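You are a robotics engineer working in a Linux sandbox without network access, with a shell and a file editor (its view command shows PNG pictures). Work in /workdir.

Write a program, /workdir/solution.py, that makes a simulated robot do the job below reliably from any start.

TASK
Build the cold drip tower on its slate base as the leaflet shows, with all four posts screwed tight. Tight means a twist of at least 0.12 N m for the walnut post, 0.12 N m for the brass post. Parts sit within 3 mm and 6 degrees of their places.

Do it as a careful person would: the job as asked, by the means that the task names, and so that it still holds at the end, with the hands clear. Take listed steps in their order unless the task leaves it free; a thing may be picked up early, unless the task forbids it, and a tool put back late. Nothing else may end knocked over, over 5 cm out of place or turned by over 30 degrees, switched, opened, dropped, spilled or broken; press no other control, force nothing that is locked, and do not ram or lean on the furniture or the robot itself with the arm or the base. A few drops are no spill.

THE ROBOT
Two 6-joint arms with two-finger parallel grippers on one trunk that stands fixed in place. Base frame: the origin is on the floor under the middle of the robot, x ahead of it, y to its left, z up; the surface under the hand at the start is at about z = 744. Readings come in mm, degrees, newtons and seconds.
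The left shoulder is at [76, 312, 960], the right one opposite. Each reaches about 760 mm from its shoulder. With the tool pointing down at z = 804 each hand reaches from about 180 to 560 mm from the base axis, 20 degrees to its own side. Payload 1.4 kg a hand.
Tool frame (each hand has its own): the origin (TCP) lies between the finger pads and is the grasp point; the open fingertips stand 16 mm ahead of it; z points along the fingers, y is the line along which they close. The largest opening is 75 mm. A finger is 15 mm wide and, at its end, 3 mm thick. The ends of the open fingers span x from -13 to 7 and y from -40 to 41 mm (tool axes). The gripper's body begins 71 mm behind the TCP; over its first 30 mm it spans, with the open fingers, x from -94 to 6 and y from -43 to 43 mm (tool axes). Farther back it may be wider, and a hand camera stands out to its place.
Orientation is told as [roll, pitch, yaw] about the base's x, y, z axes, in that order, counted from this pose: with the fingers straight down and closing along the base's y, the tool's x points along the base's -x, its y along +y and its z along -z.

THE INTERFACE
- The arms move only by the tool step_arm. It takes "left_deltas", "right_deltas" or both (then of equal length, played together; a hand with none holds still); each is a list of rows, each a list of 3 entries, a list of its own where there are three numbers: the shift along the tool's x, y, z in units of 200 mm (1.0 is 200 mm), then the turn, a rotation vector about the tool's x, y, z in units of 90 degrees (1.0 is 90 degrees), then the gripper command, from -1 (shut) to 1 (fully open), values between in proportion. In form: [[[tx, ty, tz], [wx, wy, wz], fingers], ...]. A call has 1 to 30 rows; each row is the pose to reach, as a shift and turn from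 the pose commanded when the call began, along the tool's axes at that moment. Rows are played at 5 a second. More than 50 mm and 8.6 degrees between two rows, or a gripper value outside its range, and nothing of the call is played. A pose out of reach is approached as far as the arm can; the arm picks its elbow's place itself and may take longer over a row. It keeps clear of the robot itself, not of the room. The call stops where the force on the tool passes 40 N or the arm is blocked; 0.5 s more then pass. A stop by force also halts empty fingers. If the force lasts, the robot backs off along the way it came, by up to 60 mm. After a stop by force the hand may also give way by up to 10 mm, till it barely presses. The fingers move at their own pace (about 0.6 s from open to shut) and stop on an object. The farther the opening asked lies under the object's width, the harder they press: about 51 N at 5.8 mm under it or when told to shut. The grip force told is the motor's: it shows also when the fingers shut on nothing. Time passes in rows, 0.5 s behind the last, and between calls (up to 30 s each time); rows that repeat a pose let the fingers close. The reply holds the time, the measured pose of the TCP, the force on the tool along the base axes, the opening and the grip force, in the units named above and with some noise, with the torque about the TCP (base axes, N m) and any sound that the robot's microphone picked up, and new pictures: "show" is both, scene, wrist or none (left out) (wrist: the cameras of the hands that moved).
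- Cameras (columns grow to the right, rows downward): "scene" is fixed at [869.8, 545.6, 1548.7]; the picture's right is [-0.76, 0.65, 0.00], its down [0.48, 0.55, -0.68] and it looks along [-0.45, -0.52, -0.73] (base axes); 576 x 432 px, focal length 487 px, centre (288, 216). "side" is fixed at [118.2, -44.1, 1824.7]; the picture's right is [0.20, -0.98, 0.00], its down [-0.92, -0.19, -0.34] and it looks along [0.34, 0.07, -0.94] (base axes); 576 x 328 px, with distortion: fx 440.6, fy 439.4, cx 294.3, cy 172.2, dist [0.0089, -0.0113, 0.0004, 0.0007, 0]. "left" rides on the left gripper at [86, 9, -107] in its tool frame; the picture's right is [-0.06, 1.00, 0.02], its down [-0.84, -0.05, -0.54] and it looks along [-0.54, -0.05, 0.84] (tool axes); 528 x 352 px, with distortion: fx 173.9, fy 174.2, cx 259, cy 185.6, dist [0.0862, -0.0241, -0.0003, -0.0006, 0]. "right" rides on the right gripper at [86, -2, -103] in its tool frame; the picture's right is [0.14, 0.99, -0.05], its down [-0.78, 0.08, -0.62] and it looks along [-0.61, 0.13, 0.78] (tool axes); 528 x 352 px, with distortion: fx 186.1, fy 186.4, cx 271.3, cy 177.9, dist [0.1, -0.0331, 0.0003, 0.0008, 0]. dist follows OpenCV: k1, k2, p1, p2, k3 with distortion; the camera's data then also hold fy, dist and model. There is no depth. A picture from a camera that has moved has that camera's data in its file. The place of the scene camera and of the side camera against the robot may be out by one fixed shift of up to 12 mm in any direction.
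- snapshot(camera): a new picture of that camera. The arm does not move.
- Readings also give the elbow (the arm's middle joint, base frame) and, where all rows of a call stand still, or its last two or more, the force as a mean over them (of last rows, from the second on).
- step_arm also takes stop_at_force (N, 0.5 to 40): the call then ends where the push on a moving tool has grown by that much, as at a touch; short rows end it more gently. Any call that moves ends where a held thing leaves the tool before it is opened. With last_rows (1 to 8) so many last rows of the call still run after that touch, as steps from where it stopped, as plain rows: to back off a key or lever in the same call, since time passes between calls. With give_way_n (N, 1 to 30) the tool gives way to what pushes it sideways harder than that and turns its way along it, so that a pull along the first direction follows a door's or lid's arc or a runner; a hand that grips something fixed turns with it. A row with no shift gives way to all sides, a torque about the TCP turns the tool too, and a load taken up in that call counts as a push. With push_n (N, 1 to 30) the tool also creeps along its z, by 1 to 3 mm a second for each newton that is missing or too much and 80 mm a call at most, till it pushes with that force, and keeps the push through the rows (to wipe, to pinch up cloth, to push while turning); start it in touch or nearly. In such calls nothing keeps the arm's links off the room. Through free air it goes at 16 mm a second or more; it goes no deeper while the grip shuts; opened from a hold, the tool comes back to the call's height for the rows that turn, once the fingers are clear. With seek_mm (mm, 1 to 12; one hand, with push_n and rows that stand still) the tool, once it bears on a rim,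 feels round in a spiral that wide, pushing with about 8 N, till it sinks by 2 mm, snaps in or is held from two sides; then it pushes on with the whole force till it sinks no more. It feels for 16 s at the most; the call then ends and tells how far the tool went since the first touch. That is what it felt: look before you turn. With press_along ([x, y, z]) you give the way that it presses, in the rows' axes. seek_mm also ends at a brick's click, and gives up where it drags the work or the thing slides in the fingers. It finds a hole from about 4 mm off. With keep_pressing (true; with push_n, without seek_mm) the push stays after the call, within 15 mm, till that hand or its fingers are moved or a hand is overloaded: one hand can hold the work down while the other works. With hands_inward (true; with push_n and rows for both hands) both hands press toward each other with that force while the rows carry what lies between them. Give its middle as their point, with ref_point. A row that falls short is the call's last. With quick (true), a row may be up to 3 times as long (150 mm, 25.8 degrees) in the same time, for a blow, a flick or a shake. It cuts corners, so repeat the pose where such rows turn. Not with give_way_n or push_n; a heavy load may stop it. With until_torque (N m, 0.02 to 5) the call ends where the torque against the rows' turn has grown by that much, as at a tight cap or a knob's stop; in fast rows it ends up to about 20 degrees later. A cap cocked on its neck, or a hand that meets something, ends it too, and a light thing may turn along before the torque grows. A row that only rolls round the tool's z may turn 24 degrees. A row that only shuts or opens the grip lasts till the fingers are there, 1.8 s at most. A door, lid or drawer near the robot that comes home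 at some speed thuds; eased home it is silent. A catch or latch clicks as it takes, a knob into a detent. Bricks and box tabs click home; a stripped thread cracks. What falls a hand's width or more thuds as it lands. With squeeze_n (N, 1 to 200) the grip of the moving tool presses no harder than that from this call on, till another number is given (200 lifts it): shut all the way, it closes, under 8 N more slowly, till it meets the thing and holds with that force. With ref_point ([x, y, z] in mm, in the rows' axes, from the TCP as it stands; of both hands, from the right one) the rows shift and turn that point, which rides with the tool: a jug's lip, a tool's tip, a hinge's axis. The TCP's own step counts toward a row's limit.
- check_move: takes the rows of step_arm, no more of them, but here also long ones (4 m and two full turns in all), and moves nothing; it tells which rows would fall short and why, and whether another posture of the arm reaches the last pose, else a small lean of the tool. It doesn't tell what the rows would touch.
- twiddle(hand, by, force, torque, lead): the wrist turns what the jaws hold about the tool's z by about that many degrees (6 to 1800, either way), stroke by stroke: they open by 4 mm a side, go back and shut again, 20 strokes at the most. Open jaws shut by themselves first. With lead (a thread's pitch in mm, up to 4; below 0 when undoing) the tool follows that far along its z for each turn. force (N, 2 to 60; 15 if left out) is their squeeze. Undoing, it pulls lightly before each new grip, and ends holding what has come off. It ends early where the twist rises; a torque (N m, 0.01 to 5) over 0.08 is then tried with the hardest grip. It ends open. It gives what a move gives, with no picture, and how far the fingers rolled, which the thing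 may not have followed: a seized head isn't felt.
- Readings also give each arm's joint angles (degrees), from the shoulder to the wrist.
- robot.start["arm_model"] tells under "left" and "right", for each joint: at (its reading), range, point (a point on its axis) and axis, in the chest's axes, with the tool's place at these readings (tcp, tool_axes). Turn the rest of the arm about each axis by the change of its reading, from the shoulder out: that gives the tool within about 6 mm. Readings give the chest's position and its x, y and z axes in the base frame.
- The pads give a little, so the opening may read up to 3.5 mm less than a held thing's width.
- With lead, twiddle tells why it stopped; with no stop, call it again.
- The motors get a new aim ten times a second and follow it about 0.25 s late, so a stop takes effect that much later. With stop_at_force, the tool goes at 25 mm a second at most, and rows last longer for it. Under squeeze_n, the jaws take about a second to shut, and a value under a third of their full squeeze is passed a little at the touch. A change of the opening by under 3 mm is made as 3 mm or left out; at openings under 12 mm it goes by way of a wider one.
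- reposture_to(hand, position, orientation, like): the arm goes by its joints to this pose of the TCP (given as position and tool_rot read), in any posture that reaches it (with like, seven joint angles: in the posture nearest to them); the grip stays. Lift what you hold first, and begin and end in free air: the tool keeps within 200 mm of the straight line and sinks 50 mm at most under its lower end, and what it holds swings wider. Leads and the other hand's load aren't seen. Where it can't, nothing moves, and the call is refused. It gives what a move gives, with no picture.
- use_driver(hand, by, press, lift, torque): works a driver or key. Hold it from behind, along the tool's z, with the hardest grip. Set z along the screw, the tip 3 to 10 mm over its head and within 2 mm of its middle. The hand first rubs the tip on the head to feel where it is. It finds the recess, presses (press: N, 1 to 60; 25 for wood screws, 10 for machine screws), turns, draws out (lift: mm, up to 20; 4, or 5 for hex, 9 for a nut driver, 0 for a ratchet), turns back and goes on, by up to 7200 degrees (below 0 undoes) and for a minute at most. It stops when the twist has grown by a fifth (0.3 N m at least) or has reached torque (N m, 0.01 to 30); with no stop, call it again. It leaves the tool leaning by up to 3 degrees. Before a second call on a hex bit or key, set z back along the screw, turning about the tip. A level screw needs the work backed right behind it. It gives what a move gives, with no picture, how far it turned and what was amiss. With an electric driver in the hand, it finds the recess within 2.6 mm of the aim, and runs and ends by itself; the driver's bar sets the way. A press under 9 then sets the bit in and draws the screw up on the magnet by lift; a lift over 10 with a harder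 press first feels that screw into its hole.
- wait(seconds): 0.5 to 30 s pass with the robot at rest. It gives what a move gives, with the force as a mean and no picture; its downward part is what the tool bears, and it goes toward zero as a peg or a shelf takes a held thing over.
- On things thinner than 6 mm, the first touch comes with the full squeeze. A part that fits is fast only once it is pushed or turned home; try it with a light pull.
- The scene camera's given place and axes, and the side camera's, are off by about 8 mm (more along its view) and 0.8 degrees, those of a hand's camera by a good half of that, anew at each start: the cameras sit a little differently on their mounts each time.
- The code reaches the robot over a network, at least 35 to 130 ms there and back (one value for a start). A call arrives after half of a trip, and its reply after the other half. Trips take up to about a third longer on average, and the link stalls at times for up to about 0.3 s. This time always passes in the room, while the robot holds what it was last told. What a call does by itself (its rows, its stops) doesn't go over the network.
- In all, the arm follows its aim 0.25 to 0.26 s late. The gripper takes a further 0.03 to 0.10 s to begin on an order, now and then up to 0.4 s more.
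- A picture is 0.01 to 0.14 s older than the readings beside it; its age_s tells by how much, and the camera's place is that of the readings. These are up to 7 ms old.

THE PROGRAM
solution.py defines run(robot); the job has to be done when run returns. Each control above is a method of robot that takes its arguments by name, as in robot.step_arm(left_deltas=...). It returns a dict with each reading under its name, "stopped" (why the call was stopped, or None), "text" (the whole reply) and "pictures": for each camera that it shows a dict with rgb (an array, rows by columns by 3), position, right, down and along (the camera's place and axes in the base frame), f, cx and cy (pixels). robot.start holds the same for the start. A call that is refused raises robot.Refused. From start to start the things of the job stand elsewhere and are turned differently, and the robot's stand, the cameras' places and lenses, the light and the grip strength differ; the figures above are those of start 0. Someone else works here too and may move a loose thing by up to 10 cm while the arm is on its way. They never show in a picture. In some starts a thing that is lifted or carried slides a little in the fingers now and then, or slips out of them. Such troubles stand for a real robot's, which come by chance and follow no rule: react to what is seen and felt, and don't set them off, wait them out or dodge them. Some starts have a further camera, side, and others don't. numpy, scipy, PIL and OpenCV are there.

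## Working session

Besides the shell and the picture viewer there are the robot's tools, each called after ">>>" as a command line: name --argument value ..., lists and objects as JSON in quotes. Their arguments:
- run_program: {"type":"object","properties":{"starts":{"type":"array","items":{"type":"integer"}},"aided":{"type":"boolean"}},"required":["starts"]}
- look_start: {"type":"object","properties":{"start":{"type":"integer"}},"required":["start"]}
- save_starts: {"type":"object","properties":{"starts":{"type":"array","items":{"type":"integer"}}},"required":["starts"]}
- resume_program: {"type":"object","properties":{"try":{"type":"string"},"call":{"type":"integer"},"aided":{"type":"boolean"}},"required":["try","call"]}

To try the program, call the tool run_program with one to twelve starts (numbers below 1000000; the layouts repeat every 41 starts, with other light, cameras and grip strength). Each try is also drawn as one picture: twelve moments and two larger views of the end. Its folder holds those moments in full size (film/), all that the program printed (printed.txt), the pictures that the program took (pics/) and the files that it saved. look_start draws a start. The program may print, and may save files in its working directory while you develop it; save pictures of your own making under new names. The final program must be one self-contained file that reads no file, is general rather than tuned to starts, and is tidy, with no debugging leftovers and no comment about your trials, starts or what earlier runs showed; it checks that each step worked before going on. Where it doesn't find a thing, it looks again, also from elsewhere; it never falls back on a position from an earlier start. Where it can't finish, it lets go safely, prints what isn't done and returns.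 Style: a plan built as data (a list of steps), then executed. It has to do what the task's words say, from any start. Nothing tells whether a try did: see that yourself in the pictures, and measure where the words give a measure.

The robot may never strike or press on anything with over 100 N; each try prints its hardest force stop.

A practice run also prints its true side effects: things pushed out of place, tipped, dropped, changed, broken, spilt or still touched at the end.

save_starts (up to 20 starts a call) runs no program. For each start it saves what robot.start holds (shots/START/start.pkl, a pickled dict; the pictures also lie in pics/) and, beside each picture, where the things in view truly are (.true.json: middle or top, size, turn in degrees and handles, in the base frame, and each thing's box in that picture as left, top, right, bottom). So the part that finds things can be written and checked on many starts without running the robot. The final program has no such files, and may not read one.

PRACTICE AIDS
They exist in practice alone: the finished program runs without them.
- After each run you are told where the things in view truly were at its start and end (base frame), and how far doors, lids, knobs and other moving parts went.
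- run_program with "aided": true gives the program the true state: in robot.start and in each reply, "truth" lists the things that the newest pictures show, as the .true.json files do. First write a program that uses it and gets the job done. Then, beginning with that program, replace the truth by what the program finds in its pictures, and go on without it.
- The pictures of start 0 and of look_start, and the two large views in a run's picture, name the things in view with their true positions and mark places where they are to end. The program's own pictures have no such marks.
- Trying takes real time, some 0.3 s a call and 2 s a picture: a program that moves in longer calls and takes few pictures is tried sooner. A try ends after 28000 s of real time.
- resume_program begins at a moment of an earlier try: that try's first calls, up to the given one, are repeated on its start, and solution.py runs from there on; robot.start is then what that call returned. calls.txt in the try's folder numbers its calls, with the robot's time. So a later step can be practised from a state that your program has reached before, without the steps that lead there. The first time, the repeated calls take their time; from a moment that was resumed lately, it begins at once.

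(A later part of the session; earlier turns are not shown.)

View /workdir/tmp/a.png

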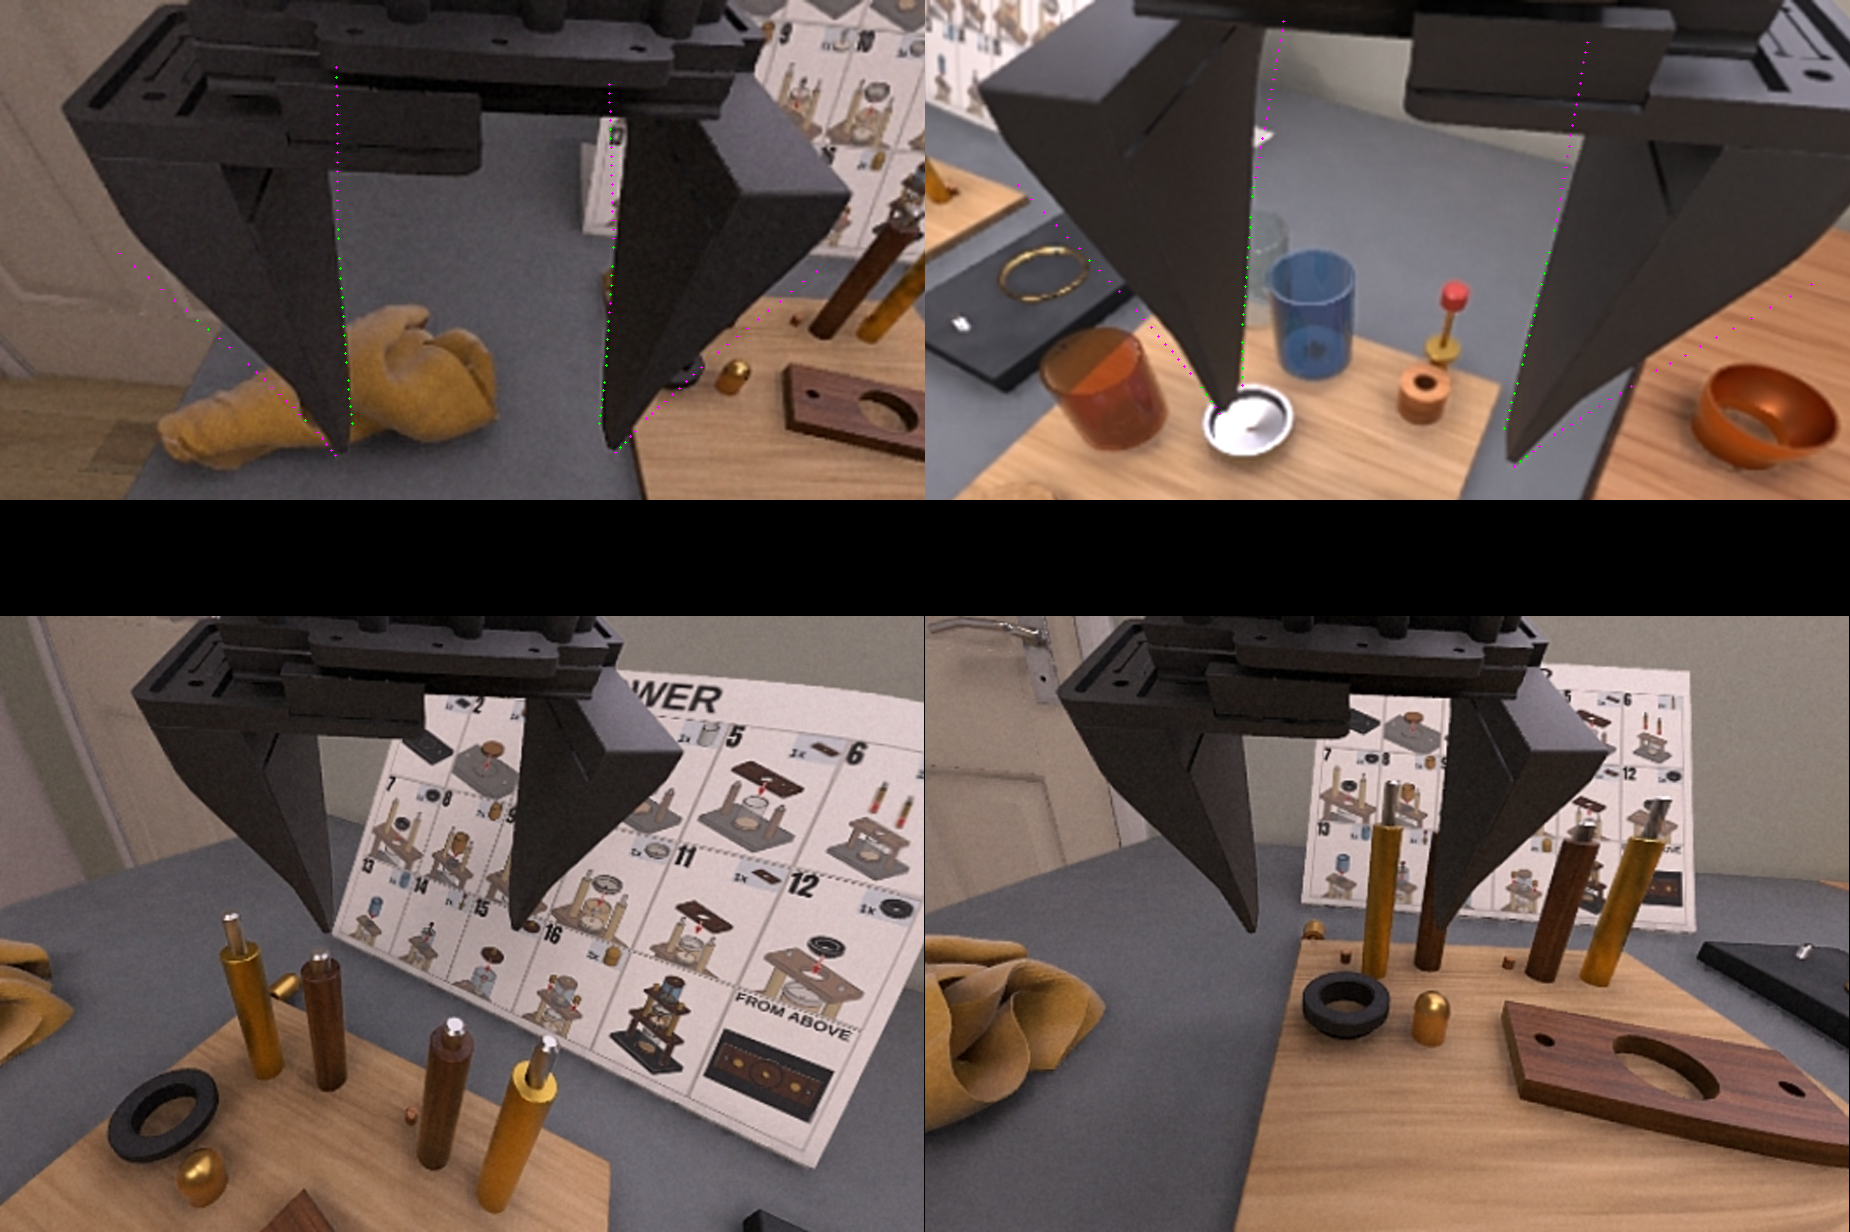

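```bash
cd /workdir && ls && wc -l src/*.py dev/*.py && cat src/a_geometry.py
```

```text
dev
pics
runs
shots
solution.py
src
start0
tmp
   181 src/a_geometry.py
   214 src/b_shapes.py
   440 src/c_vision.py
    15 dev/a3.py
    52 dev/boxpnp.py
     4 dev/build.py
    14 dev/e1.py
    32 dev/e2.py
    31 dev/e3.py
    32 dev/e4.py
    47 dev/fitk.py
    30 dev/off.py
    18 dev/plot.py
    17 dev/rect.py
    43 dev/sba.py
   839 dev/sol.py
     8 dev/t1.py
    22 dev/view.py
    88 dev/xlib.py
  2127 total
"""Builds the cold drip tower on its slate base.

The hand cameras calibrate the arms and locate the parts by fitting shape models
to edges. PLAN lists the leaflet's steps; each is carried out and then checked.
Lengths are in mm, angles in degrees, poses are 4 x 4 matrices in the base frame.
"""
from dataclasses import dataclass
from itertools import combinations, product

import cv2
import numpy as np
from scipy.spatial.transform import Rotation

# ---------------------------------------------------------------- geometry

RAD = np.pi / 180
EX, EY, EZ = np.eye(3)


class Failed(Exception):
    """An action did not have the result it was meant to have."""


def norm(v):
    return np.sqrt(np.sum(np.square(v), axis=-1))


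def unit(v):
    return v / np.maximum(norm(v), 1e-12)[..., None]


def shift(offset):
    offset = np.asarray(offset, float)
    pose = np.tile(np.eye(4), offset.shape[:-1] + (1, 1))
    pose[..., :3, 3] = offset
    return pose


def turn(axis, angle=1.0):
    vector = np.asarray(angle, float)[..., None] * axis * RAD
    pose = shift(np.zeros_like(vector))
    matrix = Rotation.from_rotvec(vector.reshape(-1, 3)).as_matrix()
    pose[..., :3, :3] = matrix.reshape(vector.shape + (3,))
    return pose


def inverse(pose):
    return np.linalg.inv(pose)


def rotated(pose, vectors):
    return np.asarray(vectors, float) @ np.swapaxes(pose[..., :3, :3], -1, -2)


def placed(pose, points):
    origin = pose[..., :3, 3]
    return rotated(pose, points) + (origin if np.ndim(points) == 1 else origin[..., None, :])


def raised(pose, height):
    return shift(np.multiply.outer(height, EZ)) @ pose


def twisted(pose, twist):
    """The pose shifted by twist[:3] and turned about its origin by twist[3:]."""
    result = turn(twist[..., 3:]) @ pose
    result[..., :3, 3] = pose[..., :3, 3] + twist[..., :3]
    return result


def twist_between(start, end):
    angle = Rotation.from_matrix(end[:3, :3] @ start[:3, :3].T).as_rotvec() / RAD
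    return np.r_[end[:3, 3] - start[:3, 3], angle]


def twist_transfer(source, target):
    """Matrix that restates a twist about one point as a twist about another."""
    matrix = np.eye(6)
    matrix[:3, 3:] = np.cross(np.eye(3), target - source).T * RAD
    return matrix


def lean(pose):
    return np.arccos(np.clip(pose[..., 2, 2], -1, 1)) / RAD


def heading(vector):
    return np.arctan2(vector[..., 1], vector[..., 0]) / RAD


def aligned(pose, direction):
    """The pose turned by the least angle that points its z along the direction."""
    axis = np.cross(pose[:3, 2], direction)
    angle = np.arctan2(norm(axis), pose[:3, 2] @ direction) / RAD
    return twisted(pose, np.r_[0, 0, 0, unit(axis) * angle])


# -------------------------------------------------------------- kinematics

SIDE = {"left": 1, "right": -1}
OTHER = {"left": "right", "right": "left"}
JOINT_AXES = np.array([EZ, EY, EY, EY, EZ, EX])
LINKS = np.array([(0, 0, 0), (20, 0, 0), (0, 0, 264), (245, 0, 60), (74, 0, 0), (0, 0, 0)])
FLANGE = shift((166.25, 0, -44)) @ turn(EY, 90)
JOINT_LOW = np.array([-140, -88, -74, -88, -88, -118])
JOINT_HIGH = np.array([140, 118, 85, 88, 88, 118])
FULL_OPENING = 75.0
LINK_MASSES = [(1, 1.3, (0, 0, 132)), (2, 1.0, (122, 0, 45)), (3, 0.45, (60, 0, 45)),
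               (4, 0.4, (20, 0, 0)), (5, 0.7, (75, 0, -5))]


def shoulder(hand):
    return np.array([60.0, 300.0 * SIDE[hand], 960.0])


def link_frames(hand, joints):
    """Frames of the six links and of the tool."""
    frames = [shift(shoulder(hand))]
    for k in range(6):
        frames.append(frames[-1] @ shift(LINKS[k]) @ turn(JOINT_AXES[k], joints[..., k]))
    return np.stack(frames[1:] + [frames[-1] @ FLANGE], axis=-3)


def forward(hand, joints):
    return link_frames(hand, joints)[..., 6, :, :]


def backward(hand, pose):
    """Joint angles for a tool pose; beyond reach the elbow ends outside its range."""
    wrist = pose @ inverse(FLANGE)
    centre = wrist[..., :3, 3] - shoulder(hand)
    swing = heading(centre)
    m = turn(EZ, -swing) @ wrist
    pitch = np.arctan2(-m[..., 2, 0], m[..., 0, 0])
    x = norm(centre[..., :2]) - LINKS[1, 0] - LINKS[4, 0] * np.cos(pitch)
    z = centre[..., 2] + LINKS[4, 0] * np.sin(pitch)
    upper, lower = norm(LINKS[2]), norm(LINKS[3])
    bend = np.arccos(np.clip((x * x + z * z - upper ** 2 - lower ** 2) / (2 * upper * lower), -1, 1))
    lift = np.arctan2(x, z) - np.arctan2(lower * np.sin(bend), upper + lower * np.cos(bend))
    elbow = bend - np.arctan2(LINKS[3, 0], LINKS[3, 2])
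    return np.stack([swing * RAD, lift, elbow, pitch - lift - elbow,
                     np.arcsin(np.clip(m[..., 1, 0], -1, 1)),
                     np.arctan2(-m[..., 1, 2], m[..., 1, 1])], axis=-1) / RAD


def joint_room(joints):
    return np.minimum(joints - JOINT_LOW, JOINT_HIGH - joints).min(axis=-1)


def jacobian(hand, joints):
    """Twist of the tool for one degree at each joint."""
    frames = link_frames(hand, joints)
    axes = np.einsum("kij,kj->ki", frames[:6, :3, :3], JOINT_AXES)
    return np.r_[np.cross(axes, frames[6, :3, 3] - frames[:6, :3, 3]).T * RAD, axes.T]


def gravity_torques(hand, joints):
    frames = link_frames(hand, joints)
    levers = np.cross(np.einsum("kij,kj->ki", frames[:6, :3, :3], JOINT_AXES), EZ)
    torques = np.zeros(6)
    for link, mass, centre in LINK_MASSES:
        moments = np.sum((placed(frames[link], centre) - frames[:6, :3, 3]) * levers, axis=1)
        torques[:link + 1] += 0.00981 * mass * moments[:link + 1]
    return torques


def read_pose(hand, reply):
    roll, pitch, yaw = reply[hand + "_tool_rot"]
    attitude = turn(EZ, yaw) @ turn(EY, pitch) @ turn(EX, roll) @ turn(EY, 180)
    return shift(reply[hand + "_position"]) @ attitude


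def read_joints(hand, reply):
    """The joint readings, sharpened by the finer reading of the tool's pose."""
    told, side = reply[hand + "_joint angles"], SIDE[hand]
    joints = np.array([-side * told[0], told[1], told[3] - 90, told[4],
                       side * (told[5] - 90), -side * told[6]])
    weights = np.repeat([0.3, 1.0], 3)
    slope = jacobian(hand, joints) * weights[:, None]
    miss = twist_between(forward(hand, joints), read_pose(hand, reply)) * weights
    return joints + np.linalg.solve(slope.T @ slope + np.eye(6), slope.T @ miss)
```

```bash
cd /workdir && cat src/b_shapes.py
```

```text
# ------------------------------------------------------------------ shapes

EDGE_STEP = 2.5
FACETS = 12


def prism(x, low, high):
    """Bounding planes of a cone's frustum between two (radius, height) pairs."""
    (r0, z0), (r1, z1) = low, high
    out, up = unit(np.array([z1 - z0, r0 - r1], float))
    a = np.arange(FACETS) * 2 * np.pi / FACETS
    sides = np.c_[out * np.cos(a), out * np.sin(a), np.full(FACETS, up),
                  -out * (0.966 * r0 + x * np.cos(a)) - up * z0]
    return np.r_[sides, [[0, 0, -1, z0], [0, 0, 1, -z1]]]


def block(low, high):
    """Bounding planes of a box."""
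    return np.resize(np.r_[np.c_[-np.eye(3), low], np.c_[np.eye(3), np.negative(high)]], (FACETS + 2, 4))


def depth_outside(solids, points):
    """How far each point lies outside each convex solid."""
    flat = solids.reshape(-1, 4).astype(np.float32)
    heights = flat[:, :3] @ points.reshape(-1, 3).T.astype(np.float32) + flat[:, 3:]
    depth = heights.reshape(len(solids), FACETS + 2, -1).max(axis=1)
    return depth.T.reshape(points.shape[:-1] + (len(solids),))


def hidden(solids, points, eye, slack=0.25):
    """Whether a solid lies between each point and the eye."""
    flat = solids.reshape(-1, 4).astype(np.float32)
    shape = (len(solids), FACETS + 2, points.size // 3)
    start = flat[:, :3] @ points.reshape(-1, 3).T.astype(np.float32) + flat[:, 3:] + slack
    rate = flat[:, :3] @ (eye - points).reshape(-1, 3).T.astype(np.float32)
    crossing = -start / np.where(rate == 0, 1e-9, rate)
    enter = np.where(rate < 0, crossing, 0).reshape(shape).max(axis=1, initial=0)
    leave = np.where(rate >= 0, crossing, 1).reshape(shape).min(axis=1, initial=1)
    return (enter < leave).any(axis=0).reshape(points.shape[:-1])


def straight_edge(start, end, face, other_face):
    """Edge samples: point, tangent and the spans of the two faces that meet there."""
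    start, end = np.array(start, float), np.array(end, float)
    count = max(1, int(norm(end - start) / EDGE_STEP) - 1)
    points = start + np.outer(np.arange(1, count + 1) / (count + 1), end - start)
    return np.stack(np.broadcast_arrays(points, unit(end - start), face, other_face), axis=1)


def round_edge(x, corner, before, after):
    count = max(8, int(2 * np.pi * corner[0] / EDGE_STEP))
    a = np.arange(count) * 2 * np.pi / count
    out = np.c_[np.cos(a), np.sin(a), 0 * a]
    point, face, other_face = (out * r + EZ * z for r, z in (corner, before, after))
    return np.stack([point + EX * x, np.cross(EZ, out), face - point, other_face - point], axis=1)


class Shape:
    """Edges, smooth flanks and solids of a part, with its foot at the origin."""

    def __init__(self, name, clear=False):
        self.name, self.clear = name, clear
        self.edges = np.zeros((0, 4, 3))
        self.tubes = np.zeros(0)
        self.flanks = np.zeros((0, 5))
        self.solids = np.zeros((0, FACETS + 2, 4))
        self.round = True

    def _add_edges(self, edges, tube=0.0):
        self.edges = np.r_[self.edges, edges]
        self.tubes = np.r_[self.tubes, np.full(len(edges), tube)]
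        self.height = self.edges[:, 0, 2].max()
        self.radius = norm(self.edges[:, 0, :2]).max()

    def turned(self, *profile, at=(0,)):
        """Add a turned piece; its (radius, height) profile runs up the outside, then inward."""
        for x in at:
            for before, corner, after in zip(((0, profile[0][1]),) + profile, profile, profile[1:]):
                self._add_edges(round_edge(x, corner, before, after))
            for (r0, z0), (r1, z1) in zip(profile, profile[1:]):
                if z1 > z0:
                    count = max(1, int((z1 - z0) / EDGE_STEP) - 1)
                    facing = unit(np.array([z1 - z0, r0 - r1], float))
                    self.flanks = np.r_[self.flanks, [
                        (x, r0 + t * (r1 - r0), z0 + t * (z1 - z0), *facing)
                        for t in np.arange(1, count + 1) / (count + 1)]]
                    self.solids = np.r_[self.solids, [prism(x, (r0, z0), (r1, z1))]]
        return self

    def slab(self, length, width, height, holes=()):
        self.round = False
        corners = np.array([(1, 1, 0), (-1, 1, 0), (-1, -1, 0), (1, -1, 0)]) * (length / 2, width / 2, 0)
        up = EZ * height
        for k in range(4):
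            a, b, c = corners[k], corners[k - 1], corners[k - 2]
            self._add_edges(straight_edge(a, b, c - b, up))
            self._add_edges(straight_edge(a + up, b + up, c - b, -up))
            self._add_edges(straight_edge(b, b + up, a - b, c - b))
        for x, radius in holes:
            self._add_edges(round_edge(x, (radius, height), (radius + 9, height), (radius, 0)))
        self.solids = np.r_[self.solids, [block(corners[2], corners[0] + up)]]
        return self

    def hoop(self, radius, height, tube):
        for side in (-1, 1):
            self._add_edges(round_edge(0, *[(radius, height)] * 3), side * tube)
        return self

    def outline(self, eyes, stride=1):
        """Edge samples as seen from each eye, and which of them the part does not hide."""
        eyes = eyes[:, None]
        edges = np.tile(self.edges[::stride], (len(eyes), 1, 1, 1))
        if self.tubes.any():
            bulge = unit(np.cross(edges[:, :, 1], eyes - edges[:, :, 0])) * self.tubes[::stride, None]
            edges += bulge[:, :, None] * np.array([1, 0, -2, -2])[:, None]
        x, r, z, out, up = self.flanks[::stride].T
        relative = eyes - np.outer(x, EX)
        grazing = (r + up / out * (z - relative[..., 2])) / np.maximum(norm(relative[..., :2]), 1e-6)
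        samples, exists = [edges], [np.ones(edges.shape[:2], bool)]
        for side in (-1, 1):
            a = heading(relative) * RAD + side * np.arccos(np.clip(grazing, -1, 1))
            ray = np.stack([np.cos(a), np.sin(a), 0 * a], axis=-1)
            radial = ray * r[:, None]
            samples.append(np.stack([radial + np.outer(x, EX) + np.outer(z, EZ),
                                     np.outer(out, EZ) - ray * up[:, None], -2 * radial, -2 * radial], axis=2))
            exists.append(np.abs(grazing) < 0.95)
        samples = np.concatenate(samples, axis=1)
        return samples, np.concatenate(exists, axis=1) & ~hidden(self.solids, samples[:, :, 0], eyes)


BASE_TOP, WALNUT_TOP, BRASS_TOP, DECK_TOP = 18.0, 97.0, 95.0, 12.0
WALNUT_X, BRASS_X = 70.0, 50.0

BASE = (Shape("slate base").slab(190, 120, BASE_TOP).hoop(31.5, 19, 1.5)
        .turned((4, BASE_TOP), (4, 31), (0, 31), at=(-WALNUT_X, WALNUT_X)))
LONG_DECK = (Shape("long deck").slab(170, 58, DECK_TOP, [(0, 19), (-WALNUT_X, 5.5), (WALNUT_X, 5.5)])
             .turned((4, DECK_TOP), (4, 23), (0, 23), at=(-BRASS_X, BRASS_X)))
SHORT_DECK = Shape("short deck").slab(128, 58, DECK_TOP, [(0, 19), (-BRASS_X, 5), (BRASS_X, 5)])
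COASTER = Shape("cork coaster").turned((28.4, 0), (28.4, 9), (0, 9))
WALNUT_POST = Shape("walnut post").turned((10, 0), (10, WALNUT_TOP), (4.5, WALNUT_TOP), (4.5, 107.5), (0, 107.5))
BRASS_POST = Shape("brass post").turned((9, 0), (9, BRASS_TOP), (4, BRASS_TOP), (4, 117), (0, 117))
SERVER = Shape("glass server", clear=True).turned((27.6, 0), (27.6, 70), (25.5, 70))
RING = Shape("black seat ring").turned((18, 0), (18, 9), (24, 9), (24, 16), (15, 16), (15, 0))
AMBER_GLASS = Shape("amber grounds glass", clear=True).turned((14, 0), (14, 12), (27, 12), (27, 66), (24.5, 66))
BLUE_GLASS = Shape("blue water glass", clear=True).turned((14, 0), (14, 12), (27, 12), (27, 80), (24.5, 80))
FILTER = Shape("white filter").turned((22.5, 0), (22.5, 3), (2.5, 3), (2.5, 31), (7, 31), (7, 41), (0, 41))
SPREADER = Shape("drip spreader").turned((23, 0), (23, 5), (28, 5), (28, 15), (24, 15), (24, 8))
NOZZLE = Shape("drip nozzle").turned((6, 0), (6, 22), (11.7, 22), (11.7, 25), (2.5, 25), (2.5, 67), (7, 67), (7, 78), (0, 78))
COVER = Shape("walnut cover").turned((23, 0), (23, 5), (27.4, 5), (27.4, 13), (7, 13), (7, 26), (0, 26))
FINIAL = Shape("brass finial").turned((9.4, 0), (9.4, 19), (5, 25.5), (0, 25.5))
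HOLDER = Shape("nozzle holder").turned((15, 0), (15, 26), (7, 26), (7, 0))

# The camera's side of the finger on +y, from its root to its tip: inner and outer corners.
FINGER_INNER = np.array([(6.5, 0, -52), (6.5, 0, -25), (6.5, 0, 0), (6.5, 0, 16)], float)
FINGER_OUTER = np.array([(6.5, 28, -52), (6.5, 16, -25), (6.5, 7, 0), (6.5, 3, 16)], float)
FINGER_BACK = np.array([(-80, 0, -52), (-35, 0, -25), (-14, 0, 0), (-5, 0, 16)], float)


def finger_edges(opening):
    """Edge samples of both fingers in the tool's frame."""
    edges = []
    for k in range(len(FINGER_OUTER) - 1):
        inner, outer, back = (line[k:k + 2] for line in (FINGER_INNER, FINGER_OUTER, FINGER_BACK))
        edges.append(straight_edge(*outer, inner[0] - outer[0], back[0] - outer[0]))
        edges.append(straight_edge(*back, inner[0] - back[0], outer[0] - back[0]))
    edges = np.concatenate(edges)
    edges[:, 0, 1] += opening / 2
    return np.r_[edges, edges * (1, -1, 1)]


def gripper_hulls(opening):
    """Corner points of the convex pieces of the gripper that its own camera sees."""
    hulls = [np.array(list(product((-94, 8), (-48, 48), (-92, -53)))),
             np.array(list(product((-70, -14), (-30, 30), (-135, -92))))]
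    for side in (1, -1):
        root = list(product((-94, 8), (0, 31), (-70, -50)))
        for corners in (np.r_[FINGER_INNER, FINGER_OUTER, FINGER_BACK], root):
            hulls.append((corners + EY * opening / 2) * (1, side, 1))
    return hulls


def ball_row(start, end, count):
    return np.linspace(start, end, count)


FINGER_BALLS = np.concatenate([
    ball_row((4.5, 1.5, 14, 2), (-2.5, 1.5, 14, 2), 3), ball_row((4, 2.2, 9, 2.6), (-5, 2.2, 9, 2.6), 3),
    ball_row((3, 3.2, 2, 3.5), (-9, 2.5, 2, 3), 3), ball_row((2, 4.5, -6, 4.8), (-14, 3, -6, 3.5), 3),
    ball_row((0, 6, -15, 6.5), (-20, 3.5, -15, 4.5), 3), ball_row((-2, 8, -26, 8.5), (-29, 5, -26, 6), 3),
    ball_row((-4, 11, -40, 12), (-45, 7, -40, 8), 3), ball_row((-6, 15, -58, 16), (-80, 8, -61, 13), 4)])
BODY_BALLS = np.concatenate(
    [ball_row((x, -33, -72, 17), (x, 33, -72, 17), 4) for x in (-9, -32, -56, -79)]
    + [ball_row((-44, 0, -105, 33), (-44, 0, -175, 33), 3), [(-80, 0, -100, 18)]])
ARM_BALLS = [(1, ball_row((0, 0, 90, 50), (0, 0, 264, 55), 3)),
             (2, ball_row((30, 0, 55, 48), (245, 0, 60, 42), 5)),
             (3, np.array([(35, 0, 0, 38), (74, 0, 62, 42), (35, 0, 50, 36)]))]


def hand_balls(opening, camera):
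    """Spheres (x, y, z, radius) that cover the gripper and its camera, in the tool's frame."""
    finger = FINGER_BALLS + (0, opening / 2, 0, 0)
    housing = placed(camera, (0, 0, -12))
    bracket = ball_row((-10, 0, -122, 9), (*housing, 9), 7)
    return np.r_[finger, finger * (1, -1, 1, 1), BODY_BALLS, bracket, [(*housing, 21)]]


def moved_balls(pose, balls):
    centres = placed(pose, balls[:, :3])
    return np.concatenate([centres, np.broadcast_to(balls[:, 3:], centres.shape[:-1] + (1,))], axis=-1)


def arm_balls(frames, tool_balls):
    return np.concatenate([moved_balls(frames[..., link, :, :], balls)
                           for link, balls in ARM_BALLS + [(6, tool_balls)]], axis=-2)
```

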